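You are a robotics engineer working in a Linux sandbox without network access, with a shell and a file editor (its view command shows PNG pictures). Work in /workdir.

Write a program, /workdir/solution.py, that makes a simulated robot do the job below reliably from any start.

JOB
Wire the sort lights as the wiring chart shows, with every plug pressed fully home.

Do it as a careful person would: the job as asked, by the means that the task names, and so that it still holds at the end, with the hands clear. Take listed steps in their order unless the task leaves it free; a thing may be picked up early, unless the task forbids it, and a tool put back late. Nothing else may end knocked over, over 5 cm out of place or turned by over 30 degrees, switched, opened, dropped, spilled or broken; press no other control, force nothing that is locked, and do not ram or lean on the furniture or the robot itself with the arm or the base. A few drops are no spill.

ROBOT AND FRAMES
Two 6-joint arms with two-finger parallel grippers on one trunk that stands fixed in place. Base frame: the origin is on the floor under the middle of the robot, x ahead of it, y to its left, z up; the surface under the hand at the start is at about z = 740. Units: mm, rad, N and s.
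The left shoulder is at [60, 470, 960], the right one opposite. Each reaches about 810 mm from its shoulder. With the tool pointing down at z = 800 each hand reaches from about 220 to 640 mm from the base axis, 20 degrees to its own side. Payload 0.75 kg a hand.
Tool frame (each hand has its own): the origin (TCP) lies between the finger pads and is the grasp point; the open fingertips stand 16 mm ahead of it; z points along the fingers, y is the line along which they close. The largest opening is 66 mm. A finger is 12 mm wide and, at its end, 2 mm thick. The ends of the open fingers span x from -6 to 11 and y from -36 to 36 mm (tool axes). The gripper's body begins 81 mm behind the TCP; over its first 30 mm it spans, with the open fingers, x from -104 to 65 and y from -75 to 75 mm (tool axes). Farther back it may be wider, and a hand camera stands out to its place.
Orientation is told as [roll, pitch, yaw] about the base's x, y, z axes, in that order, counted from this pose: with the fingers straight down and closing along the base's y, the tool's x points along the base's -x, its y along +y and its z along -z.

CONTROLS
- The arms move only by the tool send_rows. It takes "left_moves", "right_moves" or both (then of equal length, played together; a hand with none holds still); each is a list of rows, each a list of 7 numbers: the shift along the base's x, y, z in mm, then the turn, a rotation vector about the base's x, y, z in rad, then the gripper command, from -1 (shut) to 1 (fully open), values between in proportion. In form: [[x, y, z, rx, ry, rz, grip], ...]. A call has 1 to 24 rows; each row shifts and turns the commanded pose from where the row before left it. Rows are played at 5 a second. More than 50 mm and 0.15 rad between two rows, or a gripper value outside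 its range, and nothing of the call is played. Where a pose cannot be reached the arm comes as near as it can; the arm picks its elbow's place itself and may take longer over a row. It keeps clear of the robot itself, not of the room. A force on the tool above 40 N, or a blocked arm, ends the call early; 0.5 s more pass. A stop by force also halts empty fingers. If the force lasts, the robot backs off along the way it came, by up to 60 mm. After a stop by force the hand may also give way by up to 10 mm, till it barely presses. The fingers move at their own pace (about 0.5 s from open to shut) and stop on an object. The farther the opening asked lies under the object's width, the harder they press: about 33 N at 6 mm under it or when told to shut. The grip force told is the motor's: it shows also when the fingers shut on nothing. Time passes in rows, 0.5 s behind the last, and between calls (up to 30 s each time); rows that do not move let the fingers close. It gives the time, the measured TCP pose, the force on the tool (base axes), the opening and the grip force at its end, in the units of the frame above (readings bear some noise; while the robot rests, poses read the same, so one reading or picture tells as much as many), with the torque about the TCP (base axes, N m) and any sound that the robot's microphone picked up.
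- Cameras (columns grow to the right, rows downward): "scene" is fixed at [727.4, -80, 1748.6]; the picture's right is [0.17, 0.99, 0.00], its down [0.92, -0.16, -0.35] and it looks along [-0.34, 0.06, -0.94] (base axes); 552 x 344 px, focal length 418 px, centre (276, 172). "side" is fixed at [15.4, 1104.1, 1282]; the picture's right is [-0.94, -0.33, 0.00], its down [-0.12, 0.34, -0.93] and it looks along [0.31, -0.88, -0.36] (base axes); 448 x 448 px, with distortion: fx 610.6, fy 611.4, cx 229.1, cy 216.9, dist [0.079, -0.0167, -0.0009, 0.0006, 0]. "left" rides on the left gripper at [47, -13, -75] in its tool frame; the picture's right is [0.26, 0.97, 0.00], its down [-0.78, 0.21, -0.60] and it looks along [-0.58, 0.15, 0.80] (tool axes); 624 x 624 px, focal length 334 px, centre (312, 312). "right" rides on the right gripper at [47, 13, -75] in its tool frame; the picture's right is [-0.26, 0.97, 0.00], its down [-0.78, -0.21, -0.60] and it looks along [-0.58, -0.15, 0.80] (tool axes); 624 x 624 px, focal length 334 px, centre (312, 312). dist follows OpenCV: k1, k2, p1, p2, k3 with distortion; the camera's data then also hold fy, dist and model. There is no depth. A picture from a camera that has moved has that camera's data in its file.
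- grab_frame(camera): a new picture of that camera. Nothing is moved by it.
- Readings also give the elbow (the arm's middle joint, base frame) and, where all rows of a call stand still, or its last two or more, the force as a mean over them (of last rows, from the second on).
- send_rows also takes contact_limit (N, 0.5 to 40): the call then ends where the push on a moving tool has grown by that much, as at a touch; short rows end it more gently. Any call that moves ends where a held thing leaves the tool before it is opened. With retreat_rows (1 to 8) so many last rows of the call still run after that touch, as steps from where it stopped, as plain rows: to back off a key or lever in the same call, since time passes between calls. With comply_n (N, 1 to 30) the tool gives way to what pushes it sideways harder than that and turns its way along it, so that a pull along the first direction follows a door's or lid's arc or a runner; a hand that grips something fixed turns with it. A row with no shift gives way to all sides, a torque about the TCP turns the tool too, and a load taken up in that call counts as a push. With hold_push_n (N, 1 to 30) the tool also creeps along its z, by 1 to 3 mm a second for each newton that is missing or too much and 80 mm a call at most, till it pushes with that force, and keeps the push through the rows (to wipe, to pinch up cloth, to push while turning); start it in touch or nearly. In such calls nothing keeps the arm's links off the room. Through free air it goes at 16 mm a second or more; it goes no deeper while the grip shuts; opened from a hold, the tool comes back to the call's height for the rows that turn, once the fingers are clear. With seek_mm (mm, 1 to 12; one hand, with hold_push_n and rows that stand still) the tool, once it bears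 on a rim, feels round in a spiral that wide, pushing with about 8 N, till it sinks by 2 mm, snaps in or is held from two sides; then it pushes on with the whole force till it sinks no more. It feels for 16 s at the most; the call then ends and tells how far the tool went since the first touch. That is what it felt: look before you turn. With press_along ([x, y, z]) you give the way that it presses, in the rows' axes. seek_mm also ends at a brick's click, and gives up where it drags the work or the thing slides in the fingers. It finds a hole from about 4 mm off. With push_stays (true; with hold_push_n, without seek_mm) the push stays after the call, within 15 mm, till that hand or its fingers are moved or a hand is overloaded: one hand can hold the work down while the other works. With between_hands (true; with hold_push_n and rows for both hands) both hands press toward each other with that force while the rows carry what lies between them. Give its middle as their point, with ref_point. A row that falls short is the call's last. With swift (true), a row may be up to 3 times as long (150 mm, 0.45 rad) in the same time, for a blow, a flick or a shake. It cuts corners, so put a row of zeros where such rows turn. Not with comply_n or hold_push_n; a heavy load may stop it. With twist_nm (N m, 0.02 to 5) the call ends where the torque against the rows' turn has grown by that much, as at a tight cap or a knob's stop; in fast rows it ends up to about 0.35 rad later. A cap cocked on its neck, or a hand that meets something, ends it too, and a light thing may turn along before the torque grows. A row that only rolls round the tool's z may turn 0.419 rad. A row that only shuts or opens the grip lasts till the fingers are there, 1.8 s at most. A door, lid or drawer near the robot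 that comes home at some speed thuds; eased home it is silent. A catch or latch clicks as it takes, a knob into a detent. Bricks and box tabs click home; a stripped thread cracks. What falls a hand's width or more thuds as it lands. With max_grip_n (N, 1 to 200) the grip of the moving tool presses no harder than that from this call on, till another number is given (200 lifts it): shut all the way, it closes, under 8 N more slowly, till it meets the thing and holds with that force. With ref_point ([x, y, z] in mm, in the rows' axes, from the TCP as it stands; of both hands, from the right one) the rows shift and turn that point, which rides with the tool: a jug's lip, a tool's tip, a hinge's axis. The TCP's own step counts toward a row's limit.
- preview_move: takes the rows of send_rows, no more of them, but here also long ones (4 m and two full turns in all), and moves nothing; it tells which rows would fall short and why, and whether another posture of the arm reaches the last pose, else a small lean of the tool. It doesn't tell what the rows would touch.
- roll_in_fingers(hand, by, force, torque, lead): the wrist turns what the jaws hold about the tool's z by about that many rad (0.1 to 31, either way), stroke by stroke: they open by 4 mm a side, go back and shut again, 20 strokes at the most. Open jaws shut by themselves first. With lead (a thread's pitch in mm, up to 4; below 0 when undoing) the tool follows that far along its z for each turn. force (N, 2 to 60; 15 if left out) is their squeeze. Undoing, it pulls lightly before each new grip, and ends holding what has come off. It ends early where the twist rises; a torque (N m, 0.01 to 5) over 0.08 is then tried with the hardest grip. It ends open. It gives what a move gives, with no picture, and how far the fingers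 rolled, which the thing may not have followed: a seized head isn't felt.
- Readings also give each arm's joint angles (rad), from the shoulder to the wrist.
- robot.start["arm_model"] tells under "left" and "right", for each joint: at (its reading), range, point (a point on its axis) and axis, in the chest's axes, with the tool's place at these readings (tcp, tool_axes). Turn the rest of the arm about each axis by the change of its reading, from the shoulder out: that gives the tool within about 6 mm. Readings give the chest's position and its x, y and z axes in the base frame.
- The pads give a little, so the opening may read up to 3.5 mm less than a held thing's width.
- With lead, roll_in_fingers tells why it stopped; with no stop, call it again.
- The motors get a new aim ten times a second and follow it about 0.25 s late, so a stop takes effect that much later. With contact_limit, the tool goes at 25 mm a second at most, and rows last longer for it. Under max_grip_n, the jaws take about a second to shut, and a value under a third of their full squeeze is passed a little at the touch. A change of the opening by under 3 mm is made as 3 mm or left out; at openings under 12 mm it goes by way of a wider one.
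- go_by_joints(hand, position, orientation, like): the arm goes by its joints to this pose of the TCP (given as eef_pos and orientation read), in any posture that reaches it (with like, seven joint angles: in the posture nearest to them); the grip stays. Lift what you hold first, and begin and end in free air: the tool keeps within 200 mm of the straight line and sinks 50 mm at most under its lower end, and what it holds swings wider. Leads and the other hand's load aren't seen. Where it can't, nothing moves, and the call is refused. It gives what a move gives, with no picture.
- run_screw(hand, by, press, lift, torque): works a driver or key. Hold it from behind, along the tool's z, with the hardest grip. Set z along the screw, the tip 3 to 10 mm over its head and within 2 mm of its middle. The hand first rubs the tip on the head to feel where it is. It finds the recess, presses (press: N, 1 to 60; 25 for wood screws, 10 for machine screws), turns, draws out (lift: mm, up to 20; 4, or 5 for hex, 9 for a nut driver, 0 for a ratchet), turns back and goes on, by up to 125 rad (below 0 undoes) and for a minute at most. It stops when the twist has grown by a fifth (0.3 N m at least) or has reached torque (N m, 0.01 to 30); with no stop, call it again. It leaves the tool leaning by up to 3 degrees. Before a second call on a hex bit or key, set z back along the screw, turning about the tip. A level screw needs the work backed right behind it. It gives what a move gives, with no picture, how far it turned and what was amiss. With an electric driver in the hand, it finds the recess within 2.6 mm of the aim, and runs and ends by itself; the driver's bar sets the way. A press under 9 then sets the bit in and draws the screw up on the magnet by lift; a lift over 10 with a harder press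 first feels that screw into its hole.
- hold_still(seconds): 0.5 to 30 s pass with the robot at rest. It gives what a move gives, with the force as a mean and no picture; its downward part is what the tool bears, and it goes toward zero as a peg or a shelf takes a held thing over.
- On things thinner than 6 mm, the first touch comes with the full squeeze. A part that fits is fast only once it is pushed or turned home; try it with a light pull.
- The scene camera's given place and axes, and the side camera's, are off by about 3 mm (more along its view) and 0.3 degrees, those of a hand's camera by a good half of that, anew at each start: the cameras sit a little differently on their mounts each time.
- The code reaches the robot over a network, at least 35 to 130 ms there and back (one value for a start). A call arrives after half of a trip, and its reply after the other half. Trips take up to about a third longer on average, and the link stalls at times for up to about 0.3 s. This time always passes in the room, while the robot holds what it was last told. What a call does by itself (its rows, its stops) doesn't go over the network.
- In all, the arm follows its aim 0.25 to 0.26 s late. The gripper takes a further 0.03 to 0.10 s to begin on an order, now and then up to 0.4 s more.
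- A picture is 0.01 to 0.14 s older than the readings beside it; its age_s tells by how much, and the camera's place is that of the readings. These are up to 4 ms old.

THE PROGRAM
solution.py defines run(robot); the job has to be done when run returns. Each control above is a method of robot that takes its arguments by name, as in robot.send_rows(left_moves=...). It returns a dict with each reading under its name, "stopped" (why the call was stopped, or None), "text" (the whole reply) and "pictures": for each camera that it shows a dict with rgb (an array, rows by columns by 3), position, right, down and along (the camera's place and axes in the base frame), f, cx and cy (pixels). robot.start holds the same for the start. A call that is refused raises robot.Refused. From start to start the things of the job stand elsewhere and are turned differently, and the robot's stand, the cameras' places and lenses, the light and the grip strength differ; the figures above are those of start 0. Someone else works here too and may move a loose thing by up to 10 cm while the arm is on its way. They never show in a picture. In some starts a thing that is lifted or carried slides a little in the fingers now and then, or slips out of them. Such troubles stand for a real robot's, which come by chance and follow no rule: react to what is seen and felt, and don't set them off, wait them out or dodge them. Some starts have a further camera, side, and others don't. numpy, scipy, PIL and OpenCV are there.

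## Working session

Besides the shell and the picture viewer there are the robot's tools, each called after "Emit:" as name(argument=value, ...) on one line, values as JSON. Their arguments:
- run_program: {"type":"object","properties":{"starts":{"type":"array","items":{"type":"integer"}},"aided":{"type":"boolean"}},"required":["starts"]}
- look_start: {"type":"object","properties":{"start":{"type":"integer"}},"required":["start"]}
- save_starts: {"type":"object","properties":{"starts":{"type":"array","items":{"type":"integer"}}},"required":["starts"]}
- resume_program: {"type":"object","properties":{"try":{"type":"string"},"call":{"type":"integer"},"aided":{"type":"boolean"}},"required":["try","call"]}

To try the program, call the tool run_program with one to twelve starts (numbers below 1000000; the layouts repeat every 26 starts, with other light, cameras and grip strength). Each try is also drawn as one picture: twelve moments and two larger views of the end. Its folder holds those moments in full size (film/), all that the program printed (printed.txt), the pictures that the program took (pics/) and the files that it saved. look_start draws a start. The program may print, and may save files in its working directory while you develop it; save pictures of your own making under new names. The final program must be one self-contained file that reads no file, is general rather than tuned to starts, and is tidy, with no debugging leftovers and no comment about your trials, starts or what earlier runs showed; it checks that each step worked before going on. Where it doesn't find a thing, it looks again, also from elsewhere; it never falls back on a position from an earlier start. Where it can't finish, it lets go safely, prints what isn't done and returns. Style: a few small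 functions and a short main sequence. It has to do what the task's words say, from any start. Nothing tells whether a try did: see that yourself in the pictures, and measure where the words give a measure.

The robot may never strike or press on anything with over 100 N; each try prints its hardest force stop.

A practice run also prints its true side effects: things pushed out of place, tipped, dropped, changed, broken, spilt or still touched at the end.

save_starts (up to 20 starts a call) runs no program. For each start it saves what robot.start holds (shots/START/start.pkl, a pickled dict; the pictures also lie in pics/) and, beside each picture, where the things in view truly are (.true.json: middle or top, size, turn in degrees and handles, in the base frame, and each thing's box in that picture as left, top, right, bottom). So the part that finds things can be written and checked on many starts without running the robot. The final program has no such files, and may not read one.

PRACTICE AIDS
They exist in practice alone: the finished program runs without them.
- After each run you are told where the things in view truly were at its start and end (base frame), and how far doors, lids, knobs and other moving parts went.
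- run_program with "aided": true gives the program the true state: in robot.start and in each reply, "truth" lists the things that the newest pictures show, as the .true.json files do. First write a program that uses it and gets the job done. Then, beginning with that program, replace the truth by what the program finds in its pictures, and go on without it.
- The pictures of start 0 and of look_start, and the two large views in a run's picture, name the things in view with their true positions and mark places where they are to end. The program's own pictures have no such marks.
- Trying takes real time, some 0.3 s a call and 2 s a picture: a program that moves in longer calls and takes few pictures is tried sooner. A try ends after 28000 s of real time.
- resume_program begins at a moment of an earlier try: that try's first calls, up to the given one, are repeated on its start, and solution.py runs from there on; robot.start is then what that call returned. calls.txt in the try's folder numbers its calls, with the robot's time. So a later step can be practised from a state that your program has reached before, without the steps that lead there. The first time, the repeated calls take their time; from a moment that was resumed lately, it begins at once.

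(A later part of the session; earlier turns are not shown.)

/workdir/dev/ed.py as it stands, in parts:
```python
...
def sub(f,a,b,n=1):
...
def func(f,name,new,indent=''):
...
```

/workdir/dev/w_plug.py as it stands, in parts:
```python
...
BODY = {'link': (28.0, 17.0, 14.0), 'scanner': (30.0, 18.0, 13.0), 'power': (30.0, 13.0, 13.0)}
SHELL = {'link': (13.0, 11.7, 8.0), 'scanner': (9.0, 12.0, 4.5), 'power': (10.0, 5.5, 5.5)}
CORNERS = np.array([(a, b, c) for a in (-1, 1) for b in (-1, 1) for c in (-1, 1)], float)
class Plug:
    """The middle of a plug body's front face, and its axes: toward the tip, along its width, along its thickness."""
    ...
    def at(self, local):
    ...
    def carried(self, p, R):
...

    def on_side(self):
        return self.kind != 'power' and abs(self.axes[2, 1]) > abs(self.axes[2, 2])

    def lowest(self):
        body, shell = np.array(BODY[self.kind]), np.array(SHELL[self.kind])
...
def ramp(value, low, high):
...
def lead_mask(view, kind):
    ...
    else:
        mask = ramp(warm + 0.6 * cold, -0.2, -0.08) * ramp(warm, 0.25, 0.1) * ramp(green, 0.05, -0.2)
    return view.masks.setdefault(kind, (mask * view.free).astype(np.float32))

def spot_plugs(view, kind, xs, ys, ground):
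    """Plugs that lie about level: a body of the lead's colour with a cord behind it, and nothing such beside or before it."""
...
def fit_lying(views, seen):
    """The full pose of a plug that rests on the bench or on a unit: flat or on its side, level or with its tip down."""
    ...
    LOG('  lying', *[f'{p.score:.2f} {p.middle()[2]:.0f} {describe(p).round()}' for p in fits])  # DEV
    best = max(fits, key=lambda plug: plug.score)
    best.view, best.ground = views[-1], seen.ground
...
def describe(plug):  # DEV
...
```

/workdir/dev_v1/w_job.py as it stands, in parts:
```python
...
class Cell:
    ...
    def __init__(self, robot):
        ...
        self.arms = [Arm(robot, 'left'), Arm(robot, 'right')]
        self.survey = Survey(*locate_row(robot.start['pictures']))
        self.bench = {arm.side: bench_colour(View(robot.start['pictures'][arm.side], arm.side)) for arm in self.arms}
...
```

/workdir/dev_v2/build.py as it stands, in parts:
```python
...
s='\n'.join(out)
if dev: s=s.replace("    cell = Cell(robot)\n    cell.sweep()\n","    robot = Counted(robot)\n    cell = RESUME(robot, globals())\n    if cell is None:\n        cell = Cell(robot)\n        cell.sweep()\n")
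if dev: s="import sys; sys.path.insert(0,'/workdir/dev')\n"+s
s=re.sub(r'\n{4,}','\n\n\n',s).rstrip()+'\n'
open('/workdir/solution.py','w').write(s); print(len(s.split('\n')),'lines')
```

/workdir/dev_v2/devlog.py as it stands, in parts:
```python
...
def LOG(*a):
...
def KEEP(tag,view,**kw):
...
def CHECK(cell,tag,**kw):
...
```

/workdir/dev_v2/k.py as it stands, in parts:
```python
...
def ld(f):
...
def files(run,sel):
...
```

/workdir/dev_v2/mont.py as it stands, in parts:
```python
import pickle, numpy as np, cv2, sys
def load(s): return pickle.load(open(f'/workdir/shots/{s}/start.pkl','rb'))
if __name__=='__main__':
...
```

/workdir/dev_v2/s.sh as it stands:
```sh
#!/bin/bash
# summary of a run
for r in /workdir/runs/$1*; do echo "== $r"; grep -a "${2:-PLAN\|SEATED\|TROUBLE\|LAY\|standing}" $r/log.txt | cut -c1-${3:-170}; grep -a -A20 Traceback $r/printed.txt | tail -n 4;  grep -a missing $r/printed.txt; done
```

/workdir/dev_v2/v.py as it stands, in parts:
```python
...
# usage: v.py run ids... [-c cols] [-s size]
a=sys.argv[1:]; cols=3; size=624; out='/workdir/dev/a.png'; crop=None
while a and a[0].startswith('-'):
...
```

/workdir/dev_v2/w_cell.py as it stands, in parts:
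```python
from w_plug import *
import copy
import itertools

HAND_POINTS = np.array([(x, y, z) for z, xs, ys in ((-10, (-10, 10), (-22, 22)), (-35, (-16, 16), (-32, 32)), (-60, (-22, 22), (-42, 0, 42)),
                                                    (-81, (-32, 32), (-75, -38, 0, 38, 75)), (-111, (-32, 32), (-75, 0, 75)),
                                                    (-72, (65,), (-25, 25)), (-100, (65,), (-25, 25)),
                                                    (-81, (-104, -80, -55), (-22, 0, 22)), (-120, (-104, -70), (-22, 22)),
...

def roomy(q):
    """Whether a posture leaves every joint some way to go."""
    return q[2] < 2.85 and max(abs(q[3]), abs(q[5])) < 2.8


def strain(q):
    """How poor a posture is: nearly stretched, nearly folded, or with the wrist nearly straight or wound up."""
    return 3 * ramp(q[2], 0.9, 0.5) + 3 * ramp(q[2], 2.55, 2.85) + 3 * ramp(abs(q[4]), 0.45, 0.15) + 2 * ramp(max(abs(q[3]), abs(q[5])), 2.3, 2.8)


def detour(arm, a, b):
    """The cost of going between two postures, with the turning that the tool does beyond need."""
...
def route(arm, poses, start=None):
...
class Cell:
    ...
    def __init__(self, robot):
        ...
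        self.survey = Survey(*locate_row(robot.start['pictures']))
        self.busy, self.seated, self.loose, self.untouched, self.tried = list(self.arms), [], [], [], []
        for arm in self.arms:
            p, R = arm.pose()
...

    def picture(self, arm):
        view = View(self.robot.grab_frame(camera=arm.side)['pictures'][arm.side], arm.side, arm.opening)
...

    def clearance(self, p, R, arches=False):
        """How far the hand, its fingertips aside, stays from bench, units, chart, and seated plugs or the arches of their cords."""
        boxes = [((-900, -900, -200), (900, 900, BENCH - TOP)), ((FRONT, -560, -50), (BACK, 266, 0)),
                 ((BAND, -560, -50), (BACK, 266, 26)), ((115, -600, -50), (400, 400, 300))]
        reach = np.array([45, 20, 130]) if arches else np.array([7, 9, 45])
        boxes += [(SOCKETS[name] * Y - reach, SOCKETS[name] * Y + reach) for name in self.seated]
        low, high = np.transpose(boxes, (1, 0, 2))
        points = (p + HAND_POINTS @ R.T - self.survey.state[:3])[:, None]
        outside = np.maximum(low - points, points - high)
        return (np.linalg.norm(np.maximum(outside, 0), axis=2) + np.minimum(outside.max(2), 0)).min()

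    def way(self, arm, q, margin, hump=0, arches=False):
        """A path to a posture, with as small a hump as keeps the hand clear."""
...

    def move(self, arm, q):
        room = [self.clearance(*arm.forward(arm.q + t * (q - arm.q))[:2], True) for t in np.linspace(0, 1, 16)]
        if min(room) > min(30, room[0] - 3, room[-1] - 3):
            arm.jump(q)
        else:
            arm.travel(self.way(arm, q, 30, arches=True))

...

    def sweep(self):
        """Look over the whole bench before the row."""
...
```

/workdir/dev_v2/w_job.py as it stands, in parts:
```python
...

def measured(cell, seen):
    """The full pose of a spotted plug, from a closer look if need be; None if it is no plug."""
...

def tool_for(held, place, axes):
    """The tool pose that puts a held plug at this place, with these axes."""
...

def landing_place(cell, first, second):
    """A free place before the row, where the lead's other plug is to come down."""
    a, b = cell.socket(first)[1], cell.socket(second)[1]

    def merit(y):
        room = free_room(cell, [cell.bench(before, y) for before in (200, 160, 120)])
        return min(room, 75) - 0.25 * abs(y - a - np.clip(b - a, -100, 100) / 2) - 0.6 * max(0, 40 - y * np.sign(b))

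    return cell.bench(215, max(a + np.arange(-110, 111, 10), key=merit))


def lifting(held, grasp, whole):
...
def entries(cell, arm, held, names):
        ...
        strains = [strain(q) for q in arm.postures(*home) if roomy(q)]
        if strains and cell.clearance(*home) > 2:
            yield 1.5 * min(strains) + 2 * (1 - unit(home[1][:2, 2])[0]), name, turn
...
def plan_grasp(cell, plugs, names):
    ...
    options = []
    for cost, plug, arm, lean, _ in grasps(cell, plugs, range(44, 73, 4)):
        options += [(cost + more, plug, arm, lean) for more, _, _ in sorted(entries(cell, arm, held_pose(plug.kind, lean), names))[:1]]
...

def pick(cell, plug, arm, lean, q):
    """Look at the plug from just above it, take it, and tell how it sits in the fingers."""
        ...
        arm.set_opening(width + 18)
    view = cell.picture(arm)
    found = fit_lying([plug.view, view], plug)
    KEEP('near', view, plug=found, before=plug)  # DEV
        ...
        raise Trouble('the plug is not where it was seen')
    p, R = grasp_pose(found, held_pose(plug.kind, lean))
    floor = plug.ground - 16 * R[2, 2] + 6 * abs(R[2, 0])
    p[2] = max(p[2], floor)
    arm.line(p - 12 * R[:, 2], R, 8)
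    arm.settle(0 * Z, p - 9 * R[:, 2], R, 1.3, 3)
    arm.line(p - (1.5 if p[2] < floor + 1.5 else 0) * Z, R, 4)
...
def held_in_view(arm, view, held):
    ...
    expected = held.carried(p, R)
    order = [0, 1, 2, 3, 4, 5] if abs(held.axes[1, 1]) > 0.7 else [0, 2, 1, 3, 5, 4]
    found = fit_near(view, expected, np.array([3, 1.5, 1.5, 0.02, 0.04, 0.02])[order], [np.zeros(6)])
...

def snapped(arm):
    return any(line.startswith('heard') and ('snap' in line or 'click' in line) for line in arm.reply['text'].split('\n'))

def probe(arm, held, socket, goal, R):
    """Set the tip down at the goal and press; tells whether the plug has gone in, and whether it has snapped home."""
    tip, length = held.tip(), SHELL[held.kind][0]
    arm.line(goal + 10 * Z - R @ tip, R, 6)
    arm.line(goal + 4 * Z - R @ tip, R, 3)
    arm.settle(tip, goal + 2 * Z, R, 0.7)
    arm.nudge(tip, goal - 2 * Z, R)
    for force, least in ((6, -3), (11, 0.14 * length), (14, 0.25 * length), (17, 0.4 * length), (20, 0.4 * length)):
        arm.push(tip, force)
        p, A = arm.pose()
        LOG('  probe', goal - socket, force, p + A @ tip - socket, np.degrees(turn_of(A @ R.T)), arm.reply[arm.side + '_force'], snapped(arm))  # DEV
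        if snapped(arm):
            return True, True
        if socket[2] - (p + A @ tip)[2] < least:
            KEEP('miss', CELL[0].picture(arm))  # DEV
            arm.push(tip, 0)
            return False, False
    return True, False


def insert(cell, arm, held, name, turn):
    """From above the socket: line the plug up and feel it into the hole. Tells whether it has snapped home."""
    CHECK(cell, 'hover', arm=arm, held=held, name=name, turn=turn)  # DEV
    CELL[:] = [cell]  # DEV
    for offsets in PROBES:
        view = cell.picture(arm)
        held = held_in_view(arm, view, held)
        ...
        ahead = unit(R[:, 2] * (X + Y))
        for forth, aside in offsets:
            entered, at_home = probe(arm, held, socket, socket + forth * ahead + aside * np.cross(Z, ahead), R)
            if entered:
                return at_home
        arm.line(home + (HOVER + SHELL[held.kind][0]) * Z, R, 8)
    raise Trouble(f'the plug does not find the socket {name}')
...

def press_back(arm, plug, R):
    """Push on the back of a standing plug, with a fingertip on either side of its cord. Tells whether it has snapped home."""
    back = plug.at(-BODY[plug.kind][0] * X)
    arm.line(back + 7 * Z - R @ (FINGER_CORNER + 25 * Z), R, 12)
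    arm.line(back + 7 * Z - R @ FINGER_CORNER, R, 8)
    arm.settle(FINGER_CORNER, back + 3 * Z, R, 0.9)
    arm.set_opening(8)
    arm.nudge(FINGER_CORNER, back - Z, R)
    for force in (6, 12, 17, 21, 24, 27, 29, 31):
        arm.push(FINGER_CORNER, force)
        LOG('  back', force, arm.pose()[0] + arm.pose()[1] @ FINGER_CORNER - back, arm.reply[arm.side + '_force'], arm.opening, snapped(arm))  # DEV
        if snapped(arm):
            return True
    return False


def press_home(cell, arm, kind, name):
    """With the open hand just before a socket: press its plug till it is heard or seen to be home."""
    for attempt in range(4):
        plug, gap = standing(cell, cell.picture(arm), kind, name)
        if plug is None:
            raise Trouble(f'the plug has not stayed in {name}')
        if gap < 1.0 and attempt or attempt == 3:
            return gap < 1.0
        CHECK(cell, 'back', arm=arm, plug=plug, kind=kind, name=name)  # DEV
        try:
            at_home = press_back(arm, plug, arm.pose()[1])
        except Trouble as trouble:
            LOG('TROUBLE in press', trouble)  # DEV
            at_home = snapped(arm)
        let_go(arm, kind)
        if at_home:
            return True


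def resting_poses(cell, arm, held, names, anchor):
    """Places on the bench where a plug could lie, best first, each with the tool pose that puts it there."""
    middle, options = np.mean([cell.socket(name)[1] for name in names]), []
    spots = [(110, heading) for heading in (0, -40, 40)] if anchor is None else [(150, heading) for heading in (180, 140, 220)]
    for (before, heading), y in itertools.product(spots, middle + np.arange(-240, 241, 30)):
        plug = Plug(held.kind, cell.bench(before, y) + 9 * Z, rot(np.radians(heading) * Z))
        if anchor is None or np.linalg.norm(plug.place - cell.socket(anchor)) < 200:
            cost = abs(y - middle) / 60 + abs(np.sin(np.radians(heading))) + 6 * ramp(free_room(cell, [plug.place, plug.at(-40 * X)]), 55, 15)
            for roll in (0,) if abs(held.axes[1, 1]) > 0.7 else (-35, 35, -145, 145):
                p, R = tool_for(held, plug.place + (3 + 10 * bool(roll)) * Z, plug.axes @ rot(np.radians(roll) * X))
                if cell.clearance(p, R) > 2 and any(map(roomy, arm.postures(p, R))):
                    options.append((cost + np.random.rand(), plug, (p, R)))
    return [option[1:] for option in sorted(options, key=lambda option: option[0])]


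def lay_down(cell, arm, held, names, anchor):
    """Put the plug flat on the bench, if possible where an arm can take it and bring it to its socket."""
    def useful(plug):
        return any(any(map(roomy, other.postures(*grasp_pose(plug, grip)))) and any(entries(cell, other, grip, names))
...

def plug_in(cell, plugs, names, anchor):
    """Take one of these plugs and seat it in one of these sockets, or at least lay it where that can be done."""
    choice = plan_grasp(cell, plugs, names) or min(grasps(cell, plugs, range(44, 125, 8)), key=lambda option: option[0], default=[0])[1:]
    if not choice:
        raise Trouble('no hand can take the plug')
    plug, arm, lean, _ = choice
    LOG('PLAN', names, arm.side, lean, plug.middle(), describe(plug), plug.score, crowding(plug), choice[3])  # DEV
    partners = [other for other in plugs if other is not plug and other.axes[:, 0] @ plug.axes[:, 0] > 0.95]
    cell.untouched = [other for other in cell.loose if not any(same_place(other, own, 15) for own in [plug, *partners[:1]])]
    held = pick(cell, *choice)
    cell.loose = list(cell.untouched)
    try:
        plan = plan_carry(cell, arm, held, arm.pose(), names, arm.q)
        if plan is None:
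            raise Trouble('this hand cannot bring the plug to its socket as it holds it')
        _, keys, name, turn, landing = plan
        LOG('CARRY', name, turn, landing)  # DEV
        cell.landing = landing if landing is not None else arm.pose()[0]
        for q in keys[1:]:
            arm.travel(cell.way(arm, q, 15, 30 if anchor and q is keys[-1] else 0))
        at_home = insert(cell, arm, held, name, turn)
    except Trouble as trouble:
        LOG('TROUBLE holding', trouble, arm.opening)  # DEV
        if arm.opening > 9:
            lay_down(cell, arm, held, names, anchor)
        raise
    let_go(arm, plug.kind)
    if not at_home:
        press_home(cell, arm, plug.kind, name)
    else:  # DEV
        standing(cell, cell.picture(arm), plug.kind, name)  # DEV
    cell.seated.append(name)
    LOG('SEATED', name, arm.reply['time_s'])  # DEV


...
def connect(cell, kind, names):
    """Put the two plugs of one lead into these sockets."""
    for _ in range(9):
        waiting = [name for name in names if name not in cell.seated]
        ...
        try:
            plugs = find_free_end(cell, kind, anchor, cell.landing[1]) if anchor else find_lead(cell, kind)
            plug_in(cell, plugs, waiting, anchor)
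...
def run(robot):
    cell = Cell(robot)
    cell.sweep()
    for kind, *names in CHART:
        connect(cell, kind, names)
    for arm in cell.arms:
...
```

```bash
cd /workdir/dev && python3 - <<'E'
from ed import *
P='w_plug.py'; C='w_cell.py'; J='w_job.py'; I='    '
sub(P,"""    def on_side(self):
        return self.kind != 'power' and abs(self.axes[2, 1]) > abs(self.axes[2, 2])

""","")
sub(P,"best = max(fits, key=lambda plug: plug.score)","best = max(fits, key=lambda plug: plug.score - 0.05 * abs(plug.axes[2, 1]))")
sub(C,"import copy\nimport itertools\n","import copy\n")
func(C,'roomy','''
def roomy(q):
    """Whether a posture leaves every joint some way to go."""
    return q[1] < 1.13 and 0.6 < q[2] < 2.85 and max(abs(q[3]), abs(q[5])) < 2.8
''')
func(C,'strain','''
def strain(q):
    """How poor a posture is: nearly stretched, nearly folded, or with the wrist nearly straight or wound up."""
    stretch = max(ramp(q[1], 1.0, 1.13), ramp(q[2], 0.9, 0.6))
    return 3 * stretch + 3 * ramp(q[2], 2.55, 2.85) + 3 * ramp(abs(q[4]), 0.45, 0.15) + 2 * ramp(max(abs(q[3]), abs(q[5])), 2.3, 2.8)
''')
sub(C,"""        self.busy, self.seated, self.loose, self.untouched, self.tried = list(self.arms), [], [], [], []
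""","""        self.busy, self.seated, self.loose, self.untouched, self.tried, self.landing = list(self.arms), [], [], [], [], 0.0
""")
func(C,'clearance','''
    def clearance(self, p, R, arches=False):
        """How far the hand, its fingertips aside, stays from bench, units, chart, trunk, and seated plugs or the arches of their cords."""
        boxes = [((-900, -900, -200), (900, 900, BENCH - TOP)), ((FRONT, -560, -50), (BACK, 266, 0)),
                 ((BAND, -560, -50), (BACK, 266, 26)), ((115, -600, -50), (400, 400, 300)), TRUNK - self.survey.state[:3]]
        reach = np.array([45, 20, 130]) if arches else np.array([7, 9, 45])
        boxes += [(SOCKETS[name] * Y - reach, SOCKETS[name] * Y + reach) for name in self.seated]
        low, high = np.transpose(boxes, (1, 0, 2))
        points = (p + HAND_POINTS @ R.T - self.survey.state[:3])[:, None]
        outside = np.maximum(low - points, points - high)
        return (np.linalg.norm(np.maximum(outside, 0), axis=2) + np.minimum(outside.max(2), 0)).min()
''',I)
sub(C,"\n\n\ndef roomy","\nTRUNK = np.array([(-300, -610, 0), (185, 610, 845)])\n\n\ndef roomy")
func(C,'move','''
    def move(self, arm, q):
        room = [self.clearance(*arm.forward(arm.q + t * (q - arm.q))[:2], True) for t in np.linspace(0, 1, 16)]
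        if min(room) < min(30, room[0] - 3, room[-1] - 3) or not arm.jump(q):
            arm.travel(self.way(arm, q, 30, arches=True))
''',I)
sub(C,"    def sweep(self):",'''    def calibrate(self):
        """Let each hand see the row from postures that differ much, which brings out the errors of its joints."""
        for arm in self.arms:
            points, used = patch(self.bench(-10, -270 * arm.sign) + (TOP - BENCH) * Z, 40, 100), []
            points[:, 1] += np.clip(points[:, 1].mean(), self.socket('D IN')[1], self.socket('SCANNER DATA')[1]) - points[:, 1].mean()
            options = [option for distance in (190, 260) for option in self.viewpoints(arm, points, distance, np.array([0.5, 0, -1]))]
            for _ in range(4):
                q = min(options, key=lambda option: option[0] - 2.5 * min((np.linalg.norm(option[2] - old) for old in used), default=0))[2]
                used.append(q)
                self.go(arm, q)
                KEEP('cal', self.picture(arm))  # DEV
                continue  # DEV
                self.picture(arm)

    def sweep(self):''')

func(J,'landing_place','''
def landing_place(cell, first, second):
    """A free place before the row, where the lead's other plug is to come down within easy reach."""
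    a, b = cell.socket(first)[1], cell.socket(second)[1]

    def merit(y):
        room = free_room(cell, [cell.bench(before, y) for before in (200, 160, 120)])
        return min(room, 75) - 0.25 * abs(y - a - np.clip(b - a, -100, 100) / 2) - 0.5 * max(0, 110 - y * np.sign(b))

    return cell.bench(215, max(a + np.arange(-110, 111, 10), key=merit))
''')
sub(J,"if strains and cell.clearance(*home) > 2:","if strains and cell.clearance(*home) > (10 if edgewise(held) else 2):")
sub(J,"def tool_for(",'''def edgewise(held):
    """Whether the fingers hold a plug by its broad faces."""
    return abs(held.axes[1, 1]) < 0.7


def tool_for(''')
sub(J,"order = [0, 1, 2, 3, 4, 5] if abs(held.axes[1, 1]) > 0.7 else [0, 2, 1, 3, 5, 4]","order = [0, 2, 1, 3, 5, 4] if edgewise(held) else [0, 1, 2, 3, 4, 5]")
sub(J,"range(44, 73, 4)","range(44, 77, 4)")
sub(J,"def pick(",'''def found_again(view, plug):
    """The plug as a near view shows it, which may be some way from where it was expected."""
    found, span = fit_lying([plug.view, view], plug), np.arange(-60, 60, 1.5)
    if found.score < 0.62:
        spotted = spot_plugs(view, plug.kind, plug.middle()[0] + span, plug.middle()[1] + span, plug.ground)
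        found = max([found] + [fit_lying([view], seen) for seen in spotted if same_place(seen, plug, 22)], key=lambda each: each.score)
    KEEP('near', view, plug=found, before=plug)  # DEV
    LOG('near', found.score, found.middle(), describe(found), 'was', plug.middle(), describe(plug))  # DEV
    if found.score < 0.45 or not same_place(found, plug, 22) or unit(found.axes[:2, 0]) @ unit(plug.axes[:2, 0]) < 0.93:
        raise Trouble('the plug is not where it was seen')
    return found


def pick(''')
s=open(J).read(); a=s.index("    view = cell.picture(arm)\n    found = fit_lying([plug.view"); b=s.index("    p, R = grasp_pose(found,")
open(J,'w').write(s[:a]+"    found = found_again(cell.picture(arm), plug)\n"+s[b:])
sub(J,"    arm.line(p - 12 * R[:, 2], R, 8)\n","    arm.line(p - 24 * R[:, 2], R, 8)\n    arm.line(p - 12 * R[:, 2], R, 6)\n")
s=open(J).read(); a=s.index("def snapped("); b=s.index("def probe("); open(J,'w').write(s[:a]+s[b:])
func(J,'probe','''
def probe(arm, held, socket, goal, R):
    """Set the tip down at the goal and press; tells whether the plug has gone in."""
    tip, length = held.tip(), SHELL[held.kind][0]
    arm.line(goal + 10 * Z - R @ tip, R, 6)
    arm.line(goal + 4 * Z - R @ tip, R, 3)
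    arm.settle(tip, goal + 2 * Z, R, 0.7)
    arm.nudge(tip, goal - 2 * Z, R)
    for force, least in ((6, -3), (11, 0.14 * length), (14, 0.25 * length), (17, 0.36 * length), (19, 0.4 * length)):
        arm.push(tip, force)
        p, A = arm.pose()
        depth = socket[2] - (p + A @ tip)[2]
        LOG('  probe', goal - socket, force, p + A @ tip - socket, np.degrees(turn_of(A @ R.T)), arm.reply[arm.side + '_force'], arm.snapped)  # DEV
        if arm.snapped or depth > 0.7 * length:
            break
        if depth < least:
            KEEP('miss', CELL[0].picture(arm))  # DEV
            arm.push(tip, 0)
            return False
    return True
''')
sub(J,'''feel it into the hole. Tells whether it has snapped home."""''','''feel it into the hole."""''')
sub(J,"    for offsets in PROBES:\n","    arm.snapped = False\n    for offsets in PROBES:\n")
sub(J,"""        for forth, aside in offsets:
            entered, at_home = probe(arm, held, socket, socket + forth * ahead + aside * np.cross(Z, ahead), R)
            if entered:
                return at_home
""","""        if any(probe(arm, held, socket, socket + forth * ahead + aside * np.cross(Z, ahead), R) for forth, aside in offsets):
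            return
""")
func(J,'press_back','''
def press_back(arm, plug, R):
    """Push on the back of a standing plug, with a fingertip on either side of its cord, till it has snapped and sinks no more."""
    back = plug.at(-BODY[plug.kind][0] * X)
    arm.line(back + 7 * Z - R @ (FINGER_CORNER + 25 * Z), R, 12)
    arm.line(back + 7 * Z - R @ FINGER_CORNER, R, 8)
    arm.settle(FINGER_CORNER, back + 3 * Z, R, 0.9)
    arm.set_opening(8)
    arm.nudge(FINGER_CORNER, back - Z, R)
    for force in (7, 13, 18, 22, 24, 26, 28, 30, 31):
        height = arm.pose()[0][2]
        arm.push(FINGER_CORNER, force)
        LOG('  back', force, arm.pose()[0] + arm.pose()[1] @ FINGER_CORNER - back, arm.reply[arm.side + '_force'], arm.opening, arm.snapped)  # DEV
        enough = arm.snapped and force > 22 or np.linalg.norm(arm.reply[arm.side + '_force']) > 33
        if enough and height - arm.pose()[0][2] < 0.4:
            return
''')
func(J,'press_home','''
def press_home(cell, arm, kind, name):
    """With the open hand just before a socket: press its plug till it is seen to be home."""
    for presses in range(4):
        plug, gap = standing(cell, cell.picture(arm), kind, name)
        if plug is None:
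            raise Trouble(f'the plug has not stayed in {name}')
        if presses and gap < 1.0 or presses == 3:
            return
        CHECK(cell, 'back', arm=arm, plug=plug, kind=kind, name=name)  # DEV
        try:
            press_back(arm, plug, arm.pose()[1])
        except Trouble as trouble:
            print(f'pressing in {name}: {trouble}')
            LOG('TROUBLE in press', trouble)  # DEV
        let_go(arm, kind)
''')
func(J,'resting_poses','''
def resting_poses(cell, arm, held, names, anchor):
    """Places on the bench where a plug could lie flat, best first, each with the tool pose that tips it there."""
    middle, options = np.mean([cell.socket(name)[1] for name in names]), []
    spots = [(110, heading) for heading in (0, -40, 40)] if anchor is None else itertools.product((150, 110), (180, 140, 220))
    slants = [(pitch, k * roll) for pitch, rolls in ((35, (25, 155)), (25, (33, 147))) for roll in rolls for k in (1, -1)] if edgewise(held) else [(0, 0), (15, 0)]
    for (before, heading), y in itertools.product(spots, middle + np.arange(-240, 241, 30)):
        plug = Plug(held.kind, cell.bench(before, y) + 7 * Z, rot(np.radians(heading) * Z))
        if anchor is None or np.linalg.norm(plug.place - cell.socket(anchor)) < 220:
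            cost = abs(y - middle) / 60 + abs(np.sin(np.radians(heading))) + 6 * ramp(free_room(cell, [plug.place, plug.at(-40 * X)]), 55, 15)
            for pitch, roll in slants:
                tipped = Plug(held.kind, plug.place, plug.axes @ rot(np.radians(pitch) * Y) @ rot(np.radians(roll) * X))
                p, R = tool_for(held, plug.place + (BENCH + 4 - tipped.lowest()) * Z, tipped.axes)
                strains = [strain(q) for q in arm.postures(p, R) if roomy(q)]
                if strains and cell.clearance(p, R) > 2:
                    options.append((cost + 0.5 * min(strains) + 1.5 * np.random.rand(), plug, (p, R)))
    return [option[1:] for option in sorted(options, key=lambda option: option[0])]
''')
func(J,'lay_down','''
def lay_down(cell, arm, held, names, anchor, origin):
    """Put the plug flat on the bench, where an arm can take it and bring it to its socket; else back at its origin."""
    def useful(plug):
        return any(any(strain(q) < 2 for q in other.postures(*grasp_pose(plug, grip))) and any(entries(cell, other, grip, names))
                   for other in cell.arms for grip in (held_pose(plug.kind, lean) for lean in (48, 56, 64)))

    options = sorted(resting_poses(cell, arm, held, names, anchor), key=lambda option: not useful(option[0]))
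    for plug, (p, R) in options + [(held.carried(*origin), (origin[0] + 3 * Z, origin[1]))]:
        poses = lifting(held, arm.pose(), anchor is None) + (trailing(arm, cell.bench(215, p[1]), (p, R)) if anchor is None else [])
        keys = route(arm, poses + [[(p + 45 * Z, R, 0)]], arm.q)[1]
        if keys:
            LOG('LAY DOWN', plug.middle(), describe(plug), describe(held.carried(p, R)), len(options))  # DEV
            for q in keys[1:]:
                arm.travel(cell.way(arm, q, 15))
            arm.line(p, R, 10)
            arm.set_opening(BODY[held.kind][1] + 14)
            arm.back_off(40, 30)
            cell.loose, cell.landing = cell.loose + [plug], p[1]
            return
''')
func(J,'plug_in','''
def plug_in(cell, plugs, names, anchor):
    """Take one of these plugs and seat it in one of these sockets, or at least lay it where that can be done."""
    choice = plan_grasp(cell, plugs, names) or min(grasps(cell, plugs, range(44, 125, 8)), key=lambda option: option[0], default=[0])[1:]
    if not choice:
        raise Trouble('no hand can take the plug')
    plug, arm, lean, _ = choice
    LOG('PLAN', names, arm.side, lean, plug.middle(), describe(plug), plug.score, crowding(plug), choice[3])  # DEV
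    partners = [other for other in plugs if other is not plug and other.axes[:, 0] @ plug.axes[:, 0] > 0.9]
    cell.untouched = [other for other in cell.loose if not any(same_place(other, own, 15) for own in [plug, *partners[:1]])]
    held, origin = pick(cell, *choice), arm.pose()
    cell.loose = list(cell.untouched)
    try:
        plan = plan_carry(cell, arm, held, origin, names, arm.q)
        if plan is None:
            raise Trouble('this hand cannot bring the plug to its socket as it holds it')
        _, keys, name, turn, landing = plan
        LOG('CARRY', name, turn, landing)  # DEV
        cell.landing = (origin[0] if anchor else landing)[1]
        for q in keys[1:]:
            arm.travel(cell.way(arm, q, 15, 30 if anchor and q is keys[-1] else 0))
        insert(cell, arm, held, name, turn)
    except Trouble as trouble:
        LOG('TROUBLE holding', trouble, arm.opening)  # DEV
        if arm.opening > 9:
            lay_down(cell, arm, held, names, anchor, origin)
        else:
            cell.loose = []
        raise
    let_go(arm, plug.kind)
    press_home(cell, arm, plug.kind, name)
    cell.seated.append(name)
    LOG('SEATED', name, arm.reply['time_s'])  # DEV
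''')
sub(J,"cell.landing[1])","cell.landing)")
sub(J,"for _ in range(9):","for _ in range(12):")
sub(J,"    cell = Cell(robot)\n    cell.sweep()\n","    cell = Cell(robot)\n    cell.calibrate()\n    cell.sweep()\n")
sub('build.py','''"    cell = Cell(robot)\\n    cell.sweep()\\n"''','''"    cell = Cell(robot)\\n    cell.calibrate()\\n    cell.sweep()\\n"''')
sub('build.py','''        cell = Cell(robot)\\n        cell.sweep()''','''        cell = Cell(robot)\\n        cell.calibrate()\\n        cell.sweep()''')
E
python3 build.py && tail -22 ../solution.py && cat > t_spot2.py <<'E'
import os,sys; os.environ['OFFLINE']='1'
from k import *
# spot again in kept look views, and compare with what was found then
for f in files(sys.argv[1],['look'])[::int(sys.argv[2])]:
    tag,v,kw=ld(f); row=float(sys.argv[3]); c=v.on_plane(np.array([[312.,200]]),740)[0]
    xs,ys=np.arange(row-330,row-10,1.5),c[1]+np.arange(-240,240,1.5)
    found=[p for k in BODY for p in spot_plugs(v,k,xs,ys,BENCH) if v.shows(p.middle()+CORNERS*[14,14,0]).all() and abs(p.middle()[1]-ys.mean())<200 and 35<row-p.middle()[0]<300]
    new=[p for p in found if not any(same_place(p,o,8) for o in kw['plugs'])]
    print(os.path.basename(f)[:3],' '.join('%s%.2f'%(p.kind[0],p.score) for p in found),'| NEW',[(p.kind[0],*p.middle()[:2].round().astype(int).tolist(),round(p.score,2)) for p in new])
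E
python3 t_spot2.py 022_start1 9 507 | head -40;  python3 t_spot2.py 022_start2 3 557
```

```text
1259 lines
            plug_in(cell, plugs, waiting, anchor)
        except Trouble as trouble:
            print(f'{" - ".join(names)}: {trouble}')
            LOG('TROUBLE', trouble)  # DEV
            withdraw(cell)
            if 'not found' in str(trouble):  # DEV
                return  # DEV


CELL = []  # DEV
def run(robot):
    robot = Counted(robot)
    cell = RESUME(robot, globals())
    if cell is None:
        cell = Cell(robot)
        cell.calibrate()
        cell.sweep()
    for kind, *names in CHART:
        connect(cell, kind, names)
    for arm in cell.arms:
        cell.park(arm)
    print('missing', [name for name in SOCKETS if name not in cell.seated])
001 l1.32 l1.31 p1.33 | NEW []
023 l1.33 l1.32 l1.29 | NEW []
048 s1.11 p1.33 p1.28 | NEW []
057 s1.06 s1.03 | NEW [('s', 376, -27, 1.03)]
066 l1.31 l1.27 p1.33 p1.33 | NEW []
075 l1.32 l1.32 | NEW []
084  | NEW []
093 l1.33 l1.31 p1.35 | NEW []
102  | NEW []
111  | NEW []
120  | NEW []
129 l1.31 l1.26 p1.34 p1.32 | NEW []
138  | NEW []
147 l1.32 l1.31 p1.34 | NEW []
156  | NEW []
165 s0.99 p1.32 p1.29 | NEW [('s', 344, -9, 0.99)]
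174 l1.31 l1.26 p1.34 p1.32 | NEW []
183 l1.33 l1.32 p1.32 | NEW []
192  | NEW []
201  | NEW []
210 l1.30 l1.26 p1.33 p1.33 | NEW []
219  | NEW []
228 l1.30 l1.27 p1.34 p1.32 | NEW []
237  | NEW []
246  | NEW []
255 l1.32 p1.31 | NEW []
001 l1.28 | NEW []
004 l1.33 l1.32 l1.31 l1.28 s1.17 | NEW []
008 l1.33 l1.32 | NEW []
014 l1.33 l1.32 | NEW []
027 l1.32 s1.02 | NEW [('s', 422, -524, 1.02)]
039 l1.33 l1.33 | NEW []
049 l1.32 l1.32 s1.17 p1.30 p1.28 | NEW []
058 p1.26 p1.18 | NEW []
070 l1.31 p1.32 | NEW []
074 l1.22 | NEW [('l', 377, 48, 1.22)]
077 p1.30 p1.29 | NEW []
081 l1.33 p1.32 p1.32 | NEW []
084 p1.32 p1.23 | NEW []
088 p1.31 p1.30 | NEW []
091 l1.29 p1.30 | NEW []
095  | NEW []
098 p1.30 p1.29 | NEW []
102 l1.33 p1.32 p1.32 | NEW []
105 p1.32 p1.25 | NEW []
108  | NEW []
112 p1.31 p1.30 | NEW []
115 l1.34 p1.32 | NEW []
119 l1.21 | NEW []
131 p1.28 | NEW []
```

```bash
cd /workdir/dev && python3 - <<'E'
from ed import *
P='w_plug.py'; C='w_cell.py'; J='w_job.py'; I='    '
sub(J,"        else:\n            cell.loose = []\n","        elif not anchor:\n            withdraw(cell)\n            cell.sweep()\n")
sub(J,"TURNS = ","KINDS = {name: kind for kind, *names in CHART for name in names}\nTURNS = ")
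s=open(J).read(); s=s[:s.index("CELL = []  # DEV")]
s+='''def press_again(cell, name):
    """Go back to a seated plug and press it home."""
    kind, held = KINDS[name], held_pose(KINDS[name], 56)
    _, turn, arm = min(((cost, turn, arm) for arm in cell.arms for cost, _, turn in entries(cell, arm, held, [name])),
                       key=lambda option: option[0], default=(0, 0, cell.arms[int(cell.socket(name)[1] < 0)]))
    p, R = tool_for(held, *upright_at(cell, kind, name, -SHELL[kind][0], turn))
    postures = arm.postures(p - 50 * R[:, 2] + 14 * Z, R)
    if not postures:
        raise Trouble(f'no hand reaches {name}')
    arm.snapped = False
    cell.go(arm, min(postures, key=strain))
    arm.set_opening(BODY[kind][1] + 13)
    press_home(cell, arm, kind, name)


def check_row(cell):
    """Look along the seated plugs: press those that stand proud, and give up those that have come out."""
    view = None
    for name in sorted(cell.seated, key=SOCKETS.get):
        body = cell.socket(name) + 15 * Z + CORNERS * [7, 9, 15]
        try:
            if view is None or np.linalg.norm(view.place - body, axis=1).max() > 240 or view.sample(view.free, view.project(body)).min() < 1:
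                view = cell.look(patch(body.mean(0) + 40 * Y, 20, 55), 185, np.array([0.8, 0, -1]))
            if standing(cell, view, KINDS[name], name)[1] > 1.5:
                LOG('AGAIN', name)  # DEV
                press_again(cell, name)
        except Trouble as trouble:
            print(f'{name}: {trouble}')
            LOG('TROUBLE', trouble)  # DEV
            if isinstance(trouble, Empty):
                cell.seated.remove(name)
            withdraw(cell)


def finish(cell):
    """Take both hands clear, and say what is not done."""
    for arm in cell.arms:
        try:
            cell.park(arm)
        except Trouble as trouble:
            print(f'parking the {arm.side} arm: {trouble}')
    missing = [name for name in SOCKETS if name not in cell.seated]
    print(f'Not done: no plug is home in {", ".join(missing)}.' if missing else 'All leads are wired, and their plugs pressed home.')


CELL = []  # DEV
def run(robot):
    cell = Cell(robot)
    cell.calibrate()
    cell.sweep()
    for _ in range(3):
        for kind, *names in CHART:
            connect(cell, kind, names)
        CHECK(cell, 'final')  # DEV
        check_row(cell)
        if len(cell.seated) == len(SOCKETS):
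            break
        break  # DEV
    finish(cell)
'''
open(J,'w').write(s)
sub(J,"raise Trouble(f'the plug has not stayed in {name}')","raise Empty(f'the plug has not stayed in {name}')")
sub(J,"def measured(",'''class Empty(Trouble):
    """A socket holds no plug."""


def measured(''')
sub(J,"if 'not found' in str(trouble):  # DEV","if 'found' in str(trouble) and 'way' not in str(trouble):  # DEV")
sub('s.sh','grep -a missing','grep -a "Not done\\|All leads"')
E
cat > t_c.py <<'E'
import os,sys; os.environ['OFFLINE']='1'
from k import *
def stats(v,P):
    red, green, blue = (np.log(cv2.GaussianBlur(v.rgb, (0, 0), 0.8) + 6) - v.bench).transpose(2, 0, 1)
    u=v.project(P); return np.round([np.percentile(v.sample(a,u),[10,50,90]) for a in (red-green-.23,blue-green-.12,green)],2).tolist()
for run in ('022_start0','022_start1','022_start2','022_start5'):
  n=0
  for f in files(run,['look']):
    tag,v,kw=ld(f); c=v.on_plane(np.array([[312.,200]]),740)[0]
    for p in spot_plugs(v,'scanner',np.arange(230,520,1.5),c[1]+np.arange(-240,240,1.5),BENCH):
        if v.shows(p.middle()+CORNERS*[14,14,0]).all() and p.middle()[0]<490 and (n<2 or p.middle()[1]<-300):
            n+=p.middle()[1]>-300; print(run[-1],p.middle().round(),round(p.score,2),stats(v,p.at(np.array([(-a,b,0) for a in range(5,26,3) for b in (-4,0,4)]))))
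    if int(os.path.basename(f)[:3])>30: break
E
python3 t_c.py
```

```text
0 [232. 136. 749.] 0.98 [[-0.06, -0.05, -0.03], [-0.02, 0.04, 0.06], [-1.47, -0.36, 0.72]]
0 [425. -43. 749.] 1.2 [[-0.01, -0.01, -0.0], [0.01, 0.01, 0.02], [-0.36, -0.34, -0.31]]
0 [ 408. -567.  749.] 0.97 [[-0.37, -0.28, -0.2], [0.1, 0.45, 0.54], [-0.47, -0.36, -0.15]]
0 [ 416. -549.  749.] 0.93 [[-0.32, -0.25, -0.06], [0.22, 0.47, 0.51], [-0.42, -0.36, 0.08]]
0 [ 414. -549.  749.] 0.93 [[-0.31, -0.27, -0.1], [0.28, 0.45, 0.52], [-0.55, -0.46, -0.07]]
0 [ 448. -543.  749.] 0.94 [[-0.43, -0.35, -0.23], [0.45, 0.52, 0.54], [-0.53, -0.35, -0.21]]
0 [ 410. -577.  749.] 1.04 [[-0.38, -0.33, -0.27], [0.4, 0.51, 0.56], [-0.45, -0.38, -0.2]]
0 [ 444. -542.  749.] 0.97 [[-0.48, -0.41, -0.38], [0.54, 0.57, 0.59], [-0.42, -0.29, -0.22]]
0 [ 418. -593.  749.] 0.96 [[-0.35, -0.28, -0.13], [0.32, 0.48, 0.53], [-0.36, -0.21, -0.04]]
0 [ 410. -574.  749.] 1.02 [[-0.35, -0.33, -0.28], [0.32, 0.51, 0.57], [-0.44, -0.33, -0.19]]
0 [ 444. -541.  749.] 0.98 [[-0.46, -0.42, -0.38], [0.55, 0.57, 0.59], [-0.4, -0.3, -0.23]]
0 [ 438. -597.  749.] 0.93 [[-0.36, -0.31, -0.22], [0.29, 0.49, 0.53], [-0.43, -0.36, -0.05]]
0 [ 418. -550.  749.] 0.95 [[-0.36, -0.32, -0.01], [0.06, 0.51, 0.54], [-0.33, -0.26, 0.72]]
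0 [ 408. -579.  749.] 0.99 [[-0.37, -0.32, -0.14], [0.31, 0.52, 0.55], [-0.49, -0.33, -0.18]]
0 [ 437. -594.  749.] 0.95 [[-0.35, -0.31, -0.16], [0.32, 0.5, 0.53], [-0.44, -0.34, -0.06]]
1 [490. 207. 749.] 0.97 [[-0.09, -0.07, -0.06], [-0.03, -0.02, -0.01], [-0.79, -0.65, -0.51]]
1 [486. 339. 749.] 0.95 [[-0.06, -0.02, -0.01], [-0.03, -0.01, 0.01], [-0.57, -0.45, -0.18]]
1 [ 371. -549.  749.] 1.01 [[-0.32, -0.29, -0.06], [0.16, 0.46, 0.5], [-0.55, -0.47, 0.16]]
1 [ 365. -576.  749.] 1.0 [[-0.39, -0.35, -0.28], [0.32, 0.53, 0.55], [-0.42, -0.36, -0.23]]
1 [ 372. -594.  749.] 0.93 [[-0.35, -0.29, -0.19], [0.37, 0.47, 0.53], [-0.32, -0.2, -0.12]]
2 [432.  83. 749.] 1.17 [[-0.02, -0.01, 0.01], [-0.01, 0.0, 0.03], [-0.59, -0.43, -0.31]]
2 [449.  34. 749.] 1.17 [[-0.04, -0.02, -0.02], [0.02, 0.03, 0.04], [-0.5, -0.47, -0.2]]
2 [ 422. -497.  749.] 1.02 [[-0.33, -0.28, -0.18], [0.34, 0.44, 0.49], [-0.61, -0.52, -0.36]]
2 [ 422. -524.  749.] 1.02 [[-0.4, -0.36, -0.29], [0.38, 0.52, 0.55], [-0.54, -0.34, -0.17]]
5 [452.  90. 749.] 1.19 [[-0.01, -0.0, 0.01], [0.01, 0.01, 0.02], [-0.34, -0.31, -0.28]]
5 [472. 138. 749.] 1.14 [[-0.01, -0.0, 0.01], [0.01, 0.01, 0.02], [-0.35, -0.31, -0.28]]
5 [ 425. -395.  749.] 0.96 [[-0.31, -0.28, -0.16], [0.35, 0.49, 0.49], [-0.51, -0.44, -0.33]]
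5 [ 412. -431.  749.] 1.05 [[-0.37, -0.29, -0.16], [0.35, 0.43, 0.51], [-0.57, -0.37, -0.31]]
5 [ 419. -446.  749.] 0.99 [[-0.27, -0.2, -0.07], [0.21, 0.4, 0.48], [-0.46, -0.29, 0.07]]
5 [ 426. -392.  749.] 0.98 [[-0.32, -0.27, -0.13], [0.32, 0.48, 0.5], [-0.54, -0.48, -0.34]]
5 [ 452. -391.  749.] 0.99 [[-0.43, -0.37, -0.25], [0.43, 0.53, 0.56], [-0.7, -0.43, -0.13]]
```

```bash
cd /workdir && ls shots | head -40 | tr '\n' ' '; python3 - <<'E'
import json,glob,pickle,sys,os
os.environ['OFFLINE']='1'; sys.path.insert(0,'dev')
from w_job import *
import cv2
ims=[]
for s in range(26):
    d=pickle.load(open(f'shots/{s}/start.pkl','rb')); x,y=locate_row(d['pictures']); v=View(d['pictures']['scene'])
    im,_=v.from_above(v.rgb,np.arange(x-340,x+130,3.),np.arange(y-800,y+420,3.),745)
    im=(255*(im[:,:,::-1]/255)**.7).astype(np.uint8).copy()
    for yy in (-526-40,240): cv2.line(im,(int((yy+800)/3),0),(int((yy+800)/3),200),(0,255,255),1)
    cv2.putText(im,f'{s} {x},{y}',(3,12),0,.45,(0,255,255),1); ims.append(im)
while len(ims)%4: ims.append(ims[0]*0)
cv2.imwrite('dev/a.png',np.vstack([np.hstack(ims[i:i+4]) for i in range(0,len(ims),4)]))
E
```

```text
0 1 10 11 12 13 14 15 16 17 18 19 2 20 21 22 23 24 25 3 4 5 6 7 8 9 
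```

View /workdir/dev/a.png

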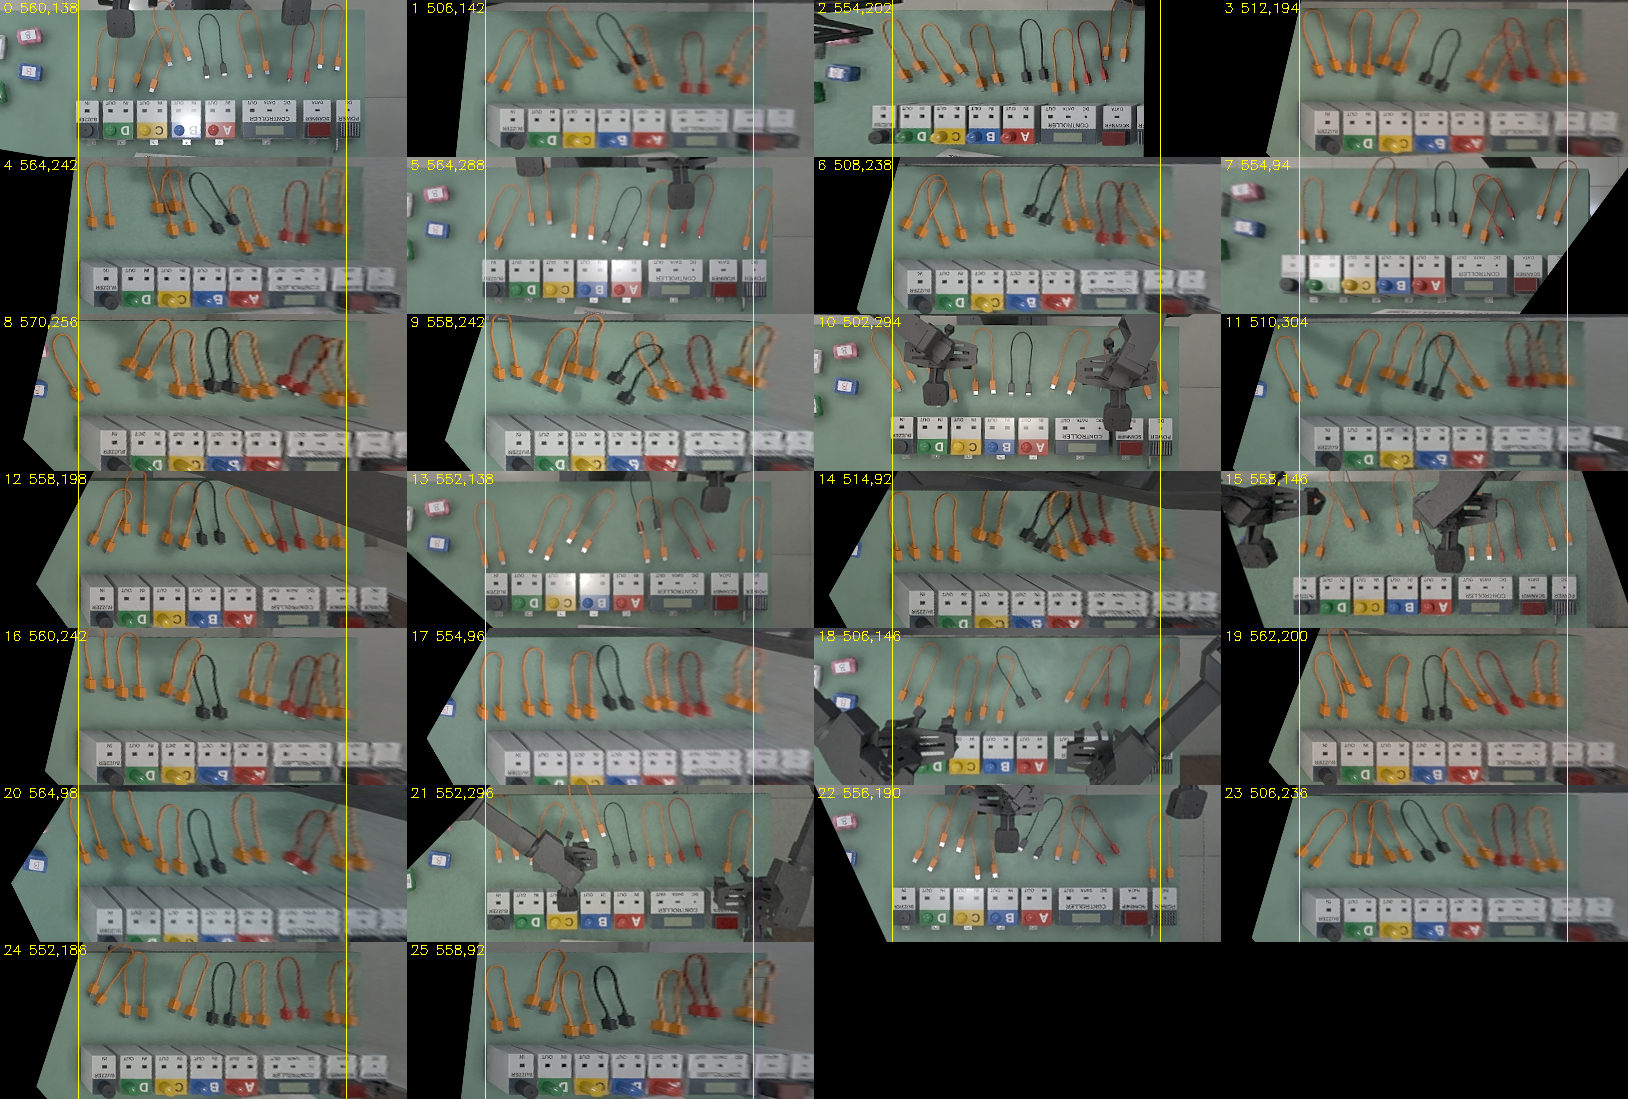

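```bash
cd /workdir/dev && python3 - <<'E'
from ed import *
P='w_plug.py'; C='w_cell.py'; J='w_job.py'; I='    '
sub(P,"* ramp(warm, 0.25, 0.1) * ramp(green","* ramp(warm, 0.25, 0.1) * ramp(cold, 0.32, 0.18) * ramp(green")
sub(C,"    def picture(self, arm):",'''    def before_row(self, ys):
        """Those of these places across the bench that lie before the row, and not beyond its ends."""
        return [y for y in ys if -545 < y - self.survey.state[1] < 215]

    def picture(self, arm):''')
sub(J,"max(a + np.arange(-110, 111, 10), key=merit)","max(cell.before_row(a + np.arange(-110, 111, 10)), key=merit)")
sub(J,"itertools.product(spots, middle + np.arange(-240, 241, 30))","itertools.product(spots, cell.before_row(middle + np.arange(-240, 241, 30)))")
E
python3 build.py; cat > t_cal.py <<'E'
import os,sys; os.environ['OFFLINE']='v'
from k import *
import w_job,time
class R: pass
r=R(); r.start=pickle.load(open('/workdir/shots/%s/start.pkl'%sys.argv[1],'rb'))
cell=Cell(r)
def go(arm,q): print(arm.side,q.round(2),arm.forward(q)[0].round(),round(cell.clearance(*arm.forward(q)[:2]))); arm.q=q
cell.go=go; cell.picture=lambda arm:None
cell.calibrate()
# roll-over options
for y,names,anchor,side in((50,['CONTROLLER OUT'],'A IN',0),(-150,['C IN'],'B OUT',1),(-100,['B OUT','C IN'],None,1)):
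  for lean in (50,68):
    arm=cell.arms[side]; h=held_pose('link',lean); a=h.axes[:,0]; w=np.cross(a,-Y); h.axes=np.c_[a,w,np.cross(a,w)]
    t=time.time(); o=resting_poses(cell,arm,h,names,anchor); print(names,lean,len(o),round(time.time()-t,2),[(p.place.round().tolist(),describe(h.carried(*T)).round().tolist()) for p,T in o[:2]])
E
python3 t_cal.py 7; python3 t_cal.py 5 | head -8
```

```text
1318 lines
left [ 0.59  0.3   1.58 -0.3   0.91  0.73] [503. 230. 954.] 106
left [ 0.89  0.48  1.55  2.27 -1.14  1.81] [473. 184. 923.] 150
left [ 0.62  0.23  1.75 -0.34  0.83 -2.33] [471. 237. 939.] 169
left [ 0.26  0.38  1.47 -2.78 -0.99 -0.94] [542. 278. 950.] 65
right [ 0.51  0.24  1.68 -0.28  0.86  0.66] [ 503. -268.  953.] 106
right [ 0.82  0.85  0.89  2.4  -1.66  1.9 ] [ 512. -181.  922.] 110
right [ 0.54  0.17  1.83 -0.32  0.79 -2.41] [ 472. -272.  939.] 169
right [ 0.19  0.36  1.52 -2.75 -1.   -1.02] [ 540. -313.  949.] 66
['CONTROLLER OUT'] 50 45 0.04 [([404.0, 43.0, 747.0], [180.0, 25.0, 147.0]), ([444.0, 43.0, 747.0], [-140.0, 35.0, 155.0])]
['CONTROLLER OUT'] 68 55 0.04 [([404.0, 43.0, 747.0], [180.0, 25.0, 147.0]), ([404.0, 43.0, 747.0], [180.0, 35.0, 155.0])]
['C IN'] 50 95 0.06 [([404.0, -223.0, 747.0], [180.0, 35.0, 25.0]), ([444.0, -223.0, 747.0], [140.0, 35.0, 25.0])]
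['C IN'] 68 102 0.06 [([444.0, -223.0, 747.0], [140.0, 35.0, 25.0]), ([404.0, -223.0, 747.0], [180.0, 25.0, 33.0])]
['B OUT', 'C IN'] 50 168 0.06 [([444.0, -196.0, 747.0], [0.0, 35.0, 155.0]), ([444.0, -166.0, 747.0], [0.0, 25.0, 147.0])]
['B OUT', 'C IN'] 68 113 0.05 [([444.0, -196.0, 747.0], [0.0, 25.0, 147.0]), ([444.0, -196.0, 747.0], [0.0, 35.0, 155.0])]
left [ 0.5   0.27  1.63 -0.27  0.87  0.64] [513. 266. 954.] 106
left [ 0.53  0.19  1.8  -0.3   0.79 -2.44] [481. 274. 939.] 169
left [ 0.62  0.73  0.88  2.71 -1.57  1.67] [546. 229. 950.] 70
left [ 0.18  0.39  1.46 -2.76 -1.03 -1.02] [552. 315. 950.] 65
right [ 0.75  0.56  1.18 -0.33  1.1   0.86] [ 513. -125.  953.] 106
right [ 0.99  0.82  0.95  2.34 -1.39  1.67] [484. -77. 923.] 149
right [ 0.79  0.48  1.36 -0.36  1.02 -2.2 ] [ 482. -129.  939.] 168
right [ 0.32  0.35  1.77 -2.18 -0.61 -1.43] [ 524. -217.  923.] 107
```

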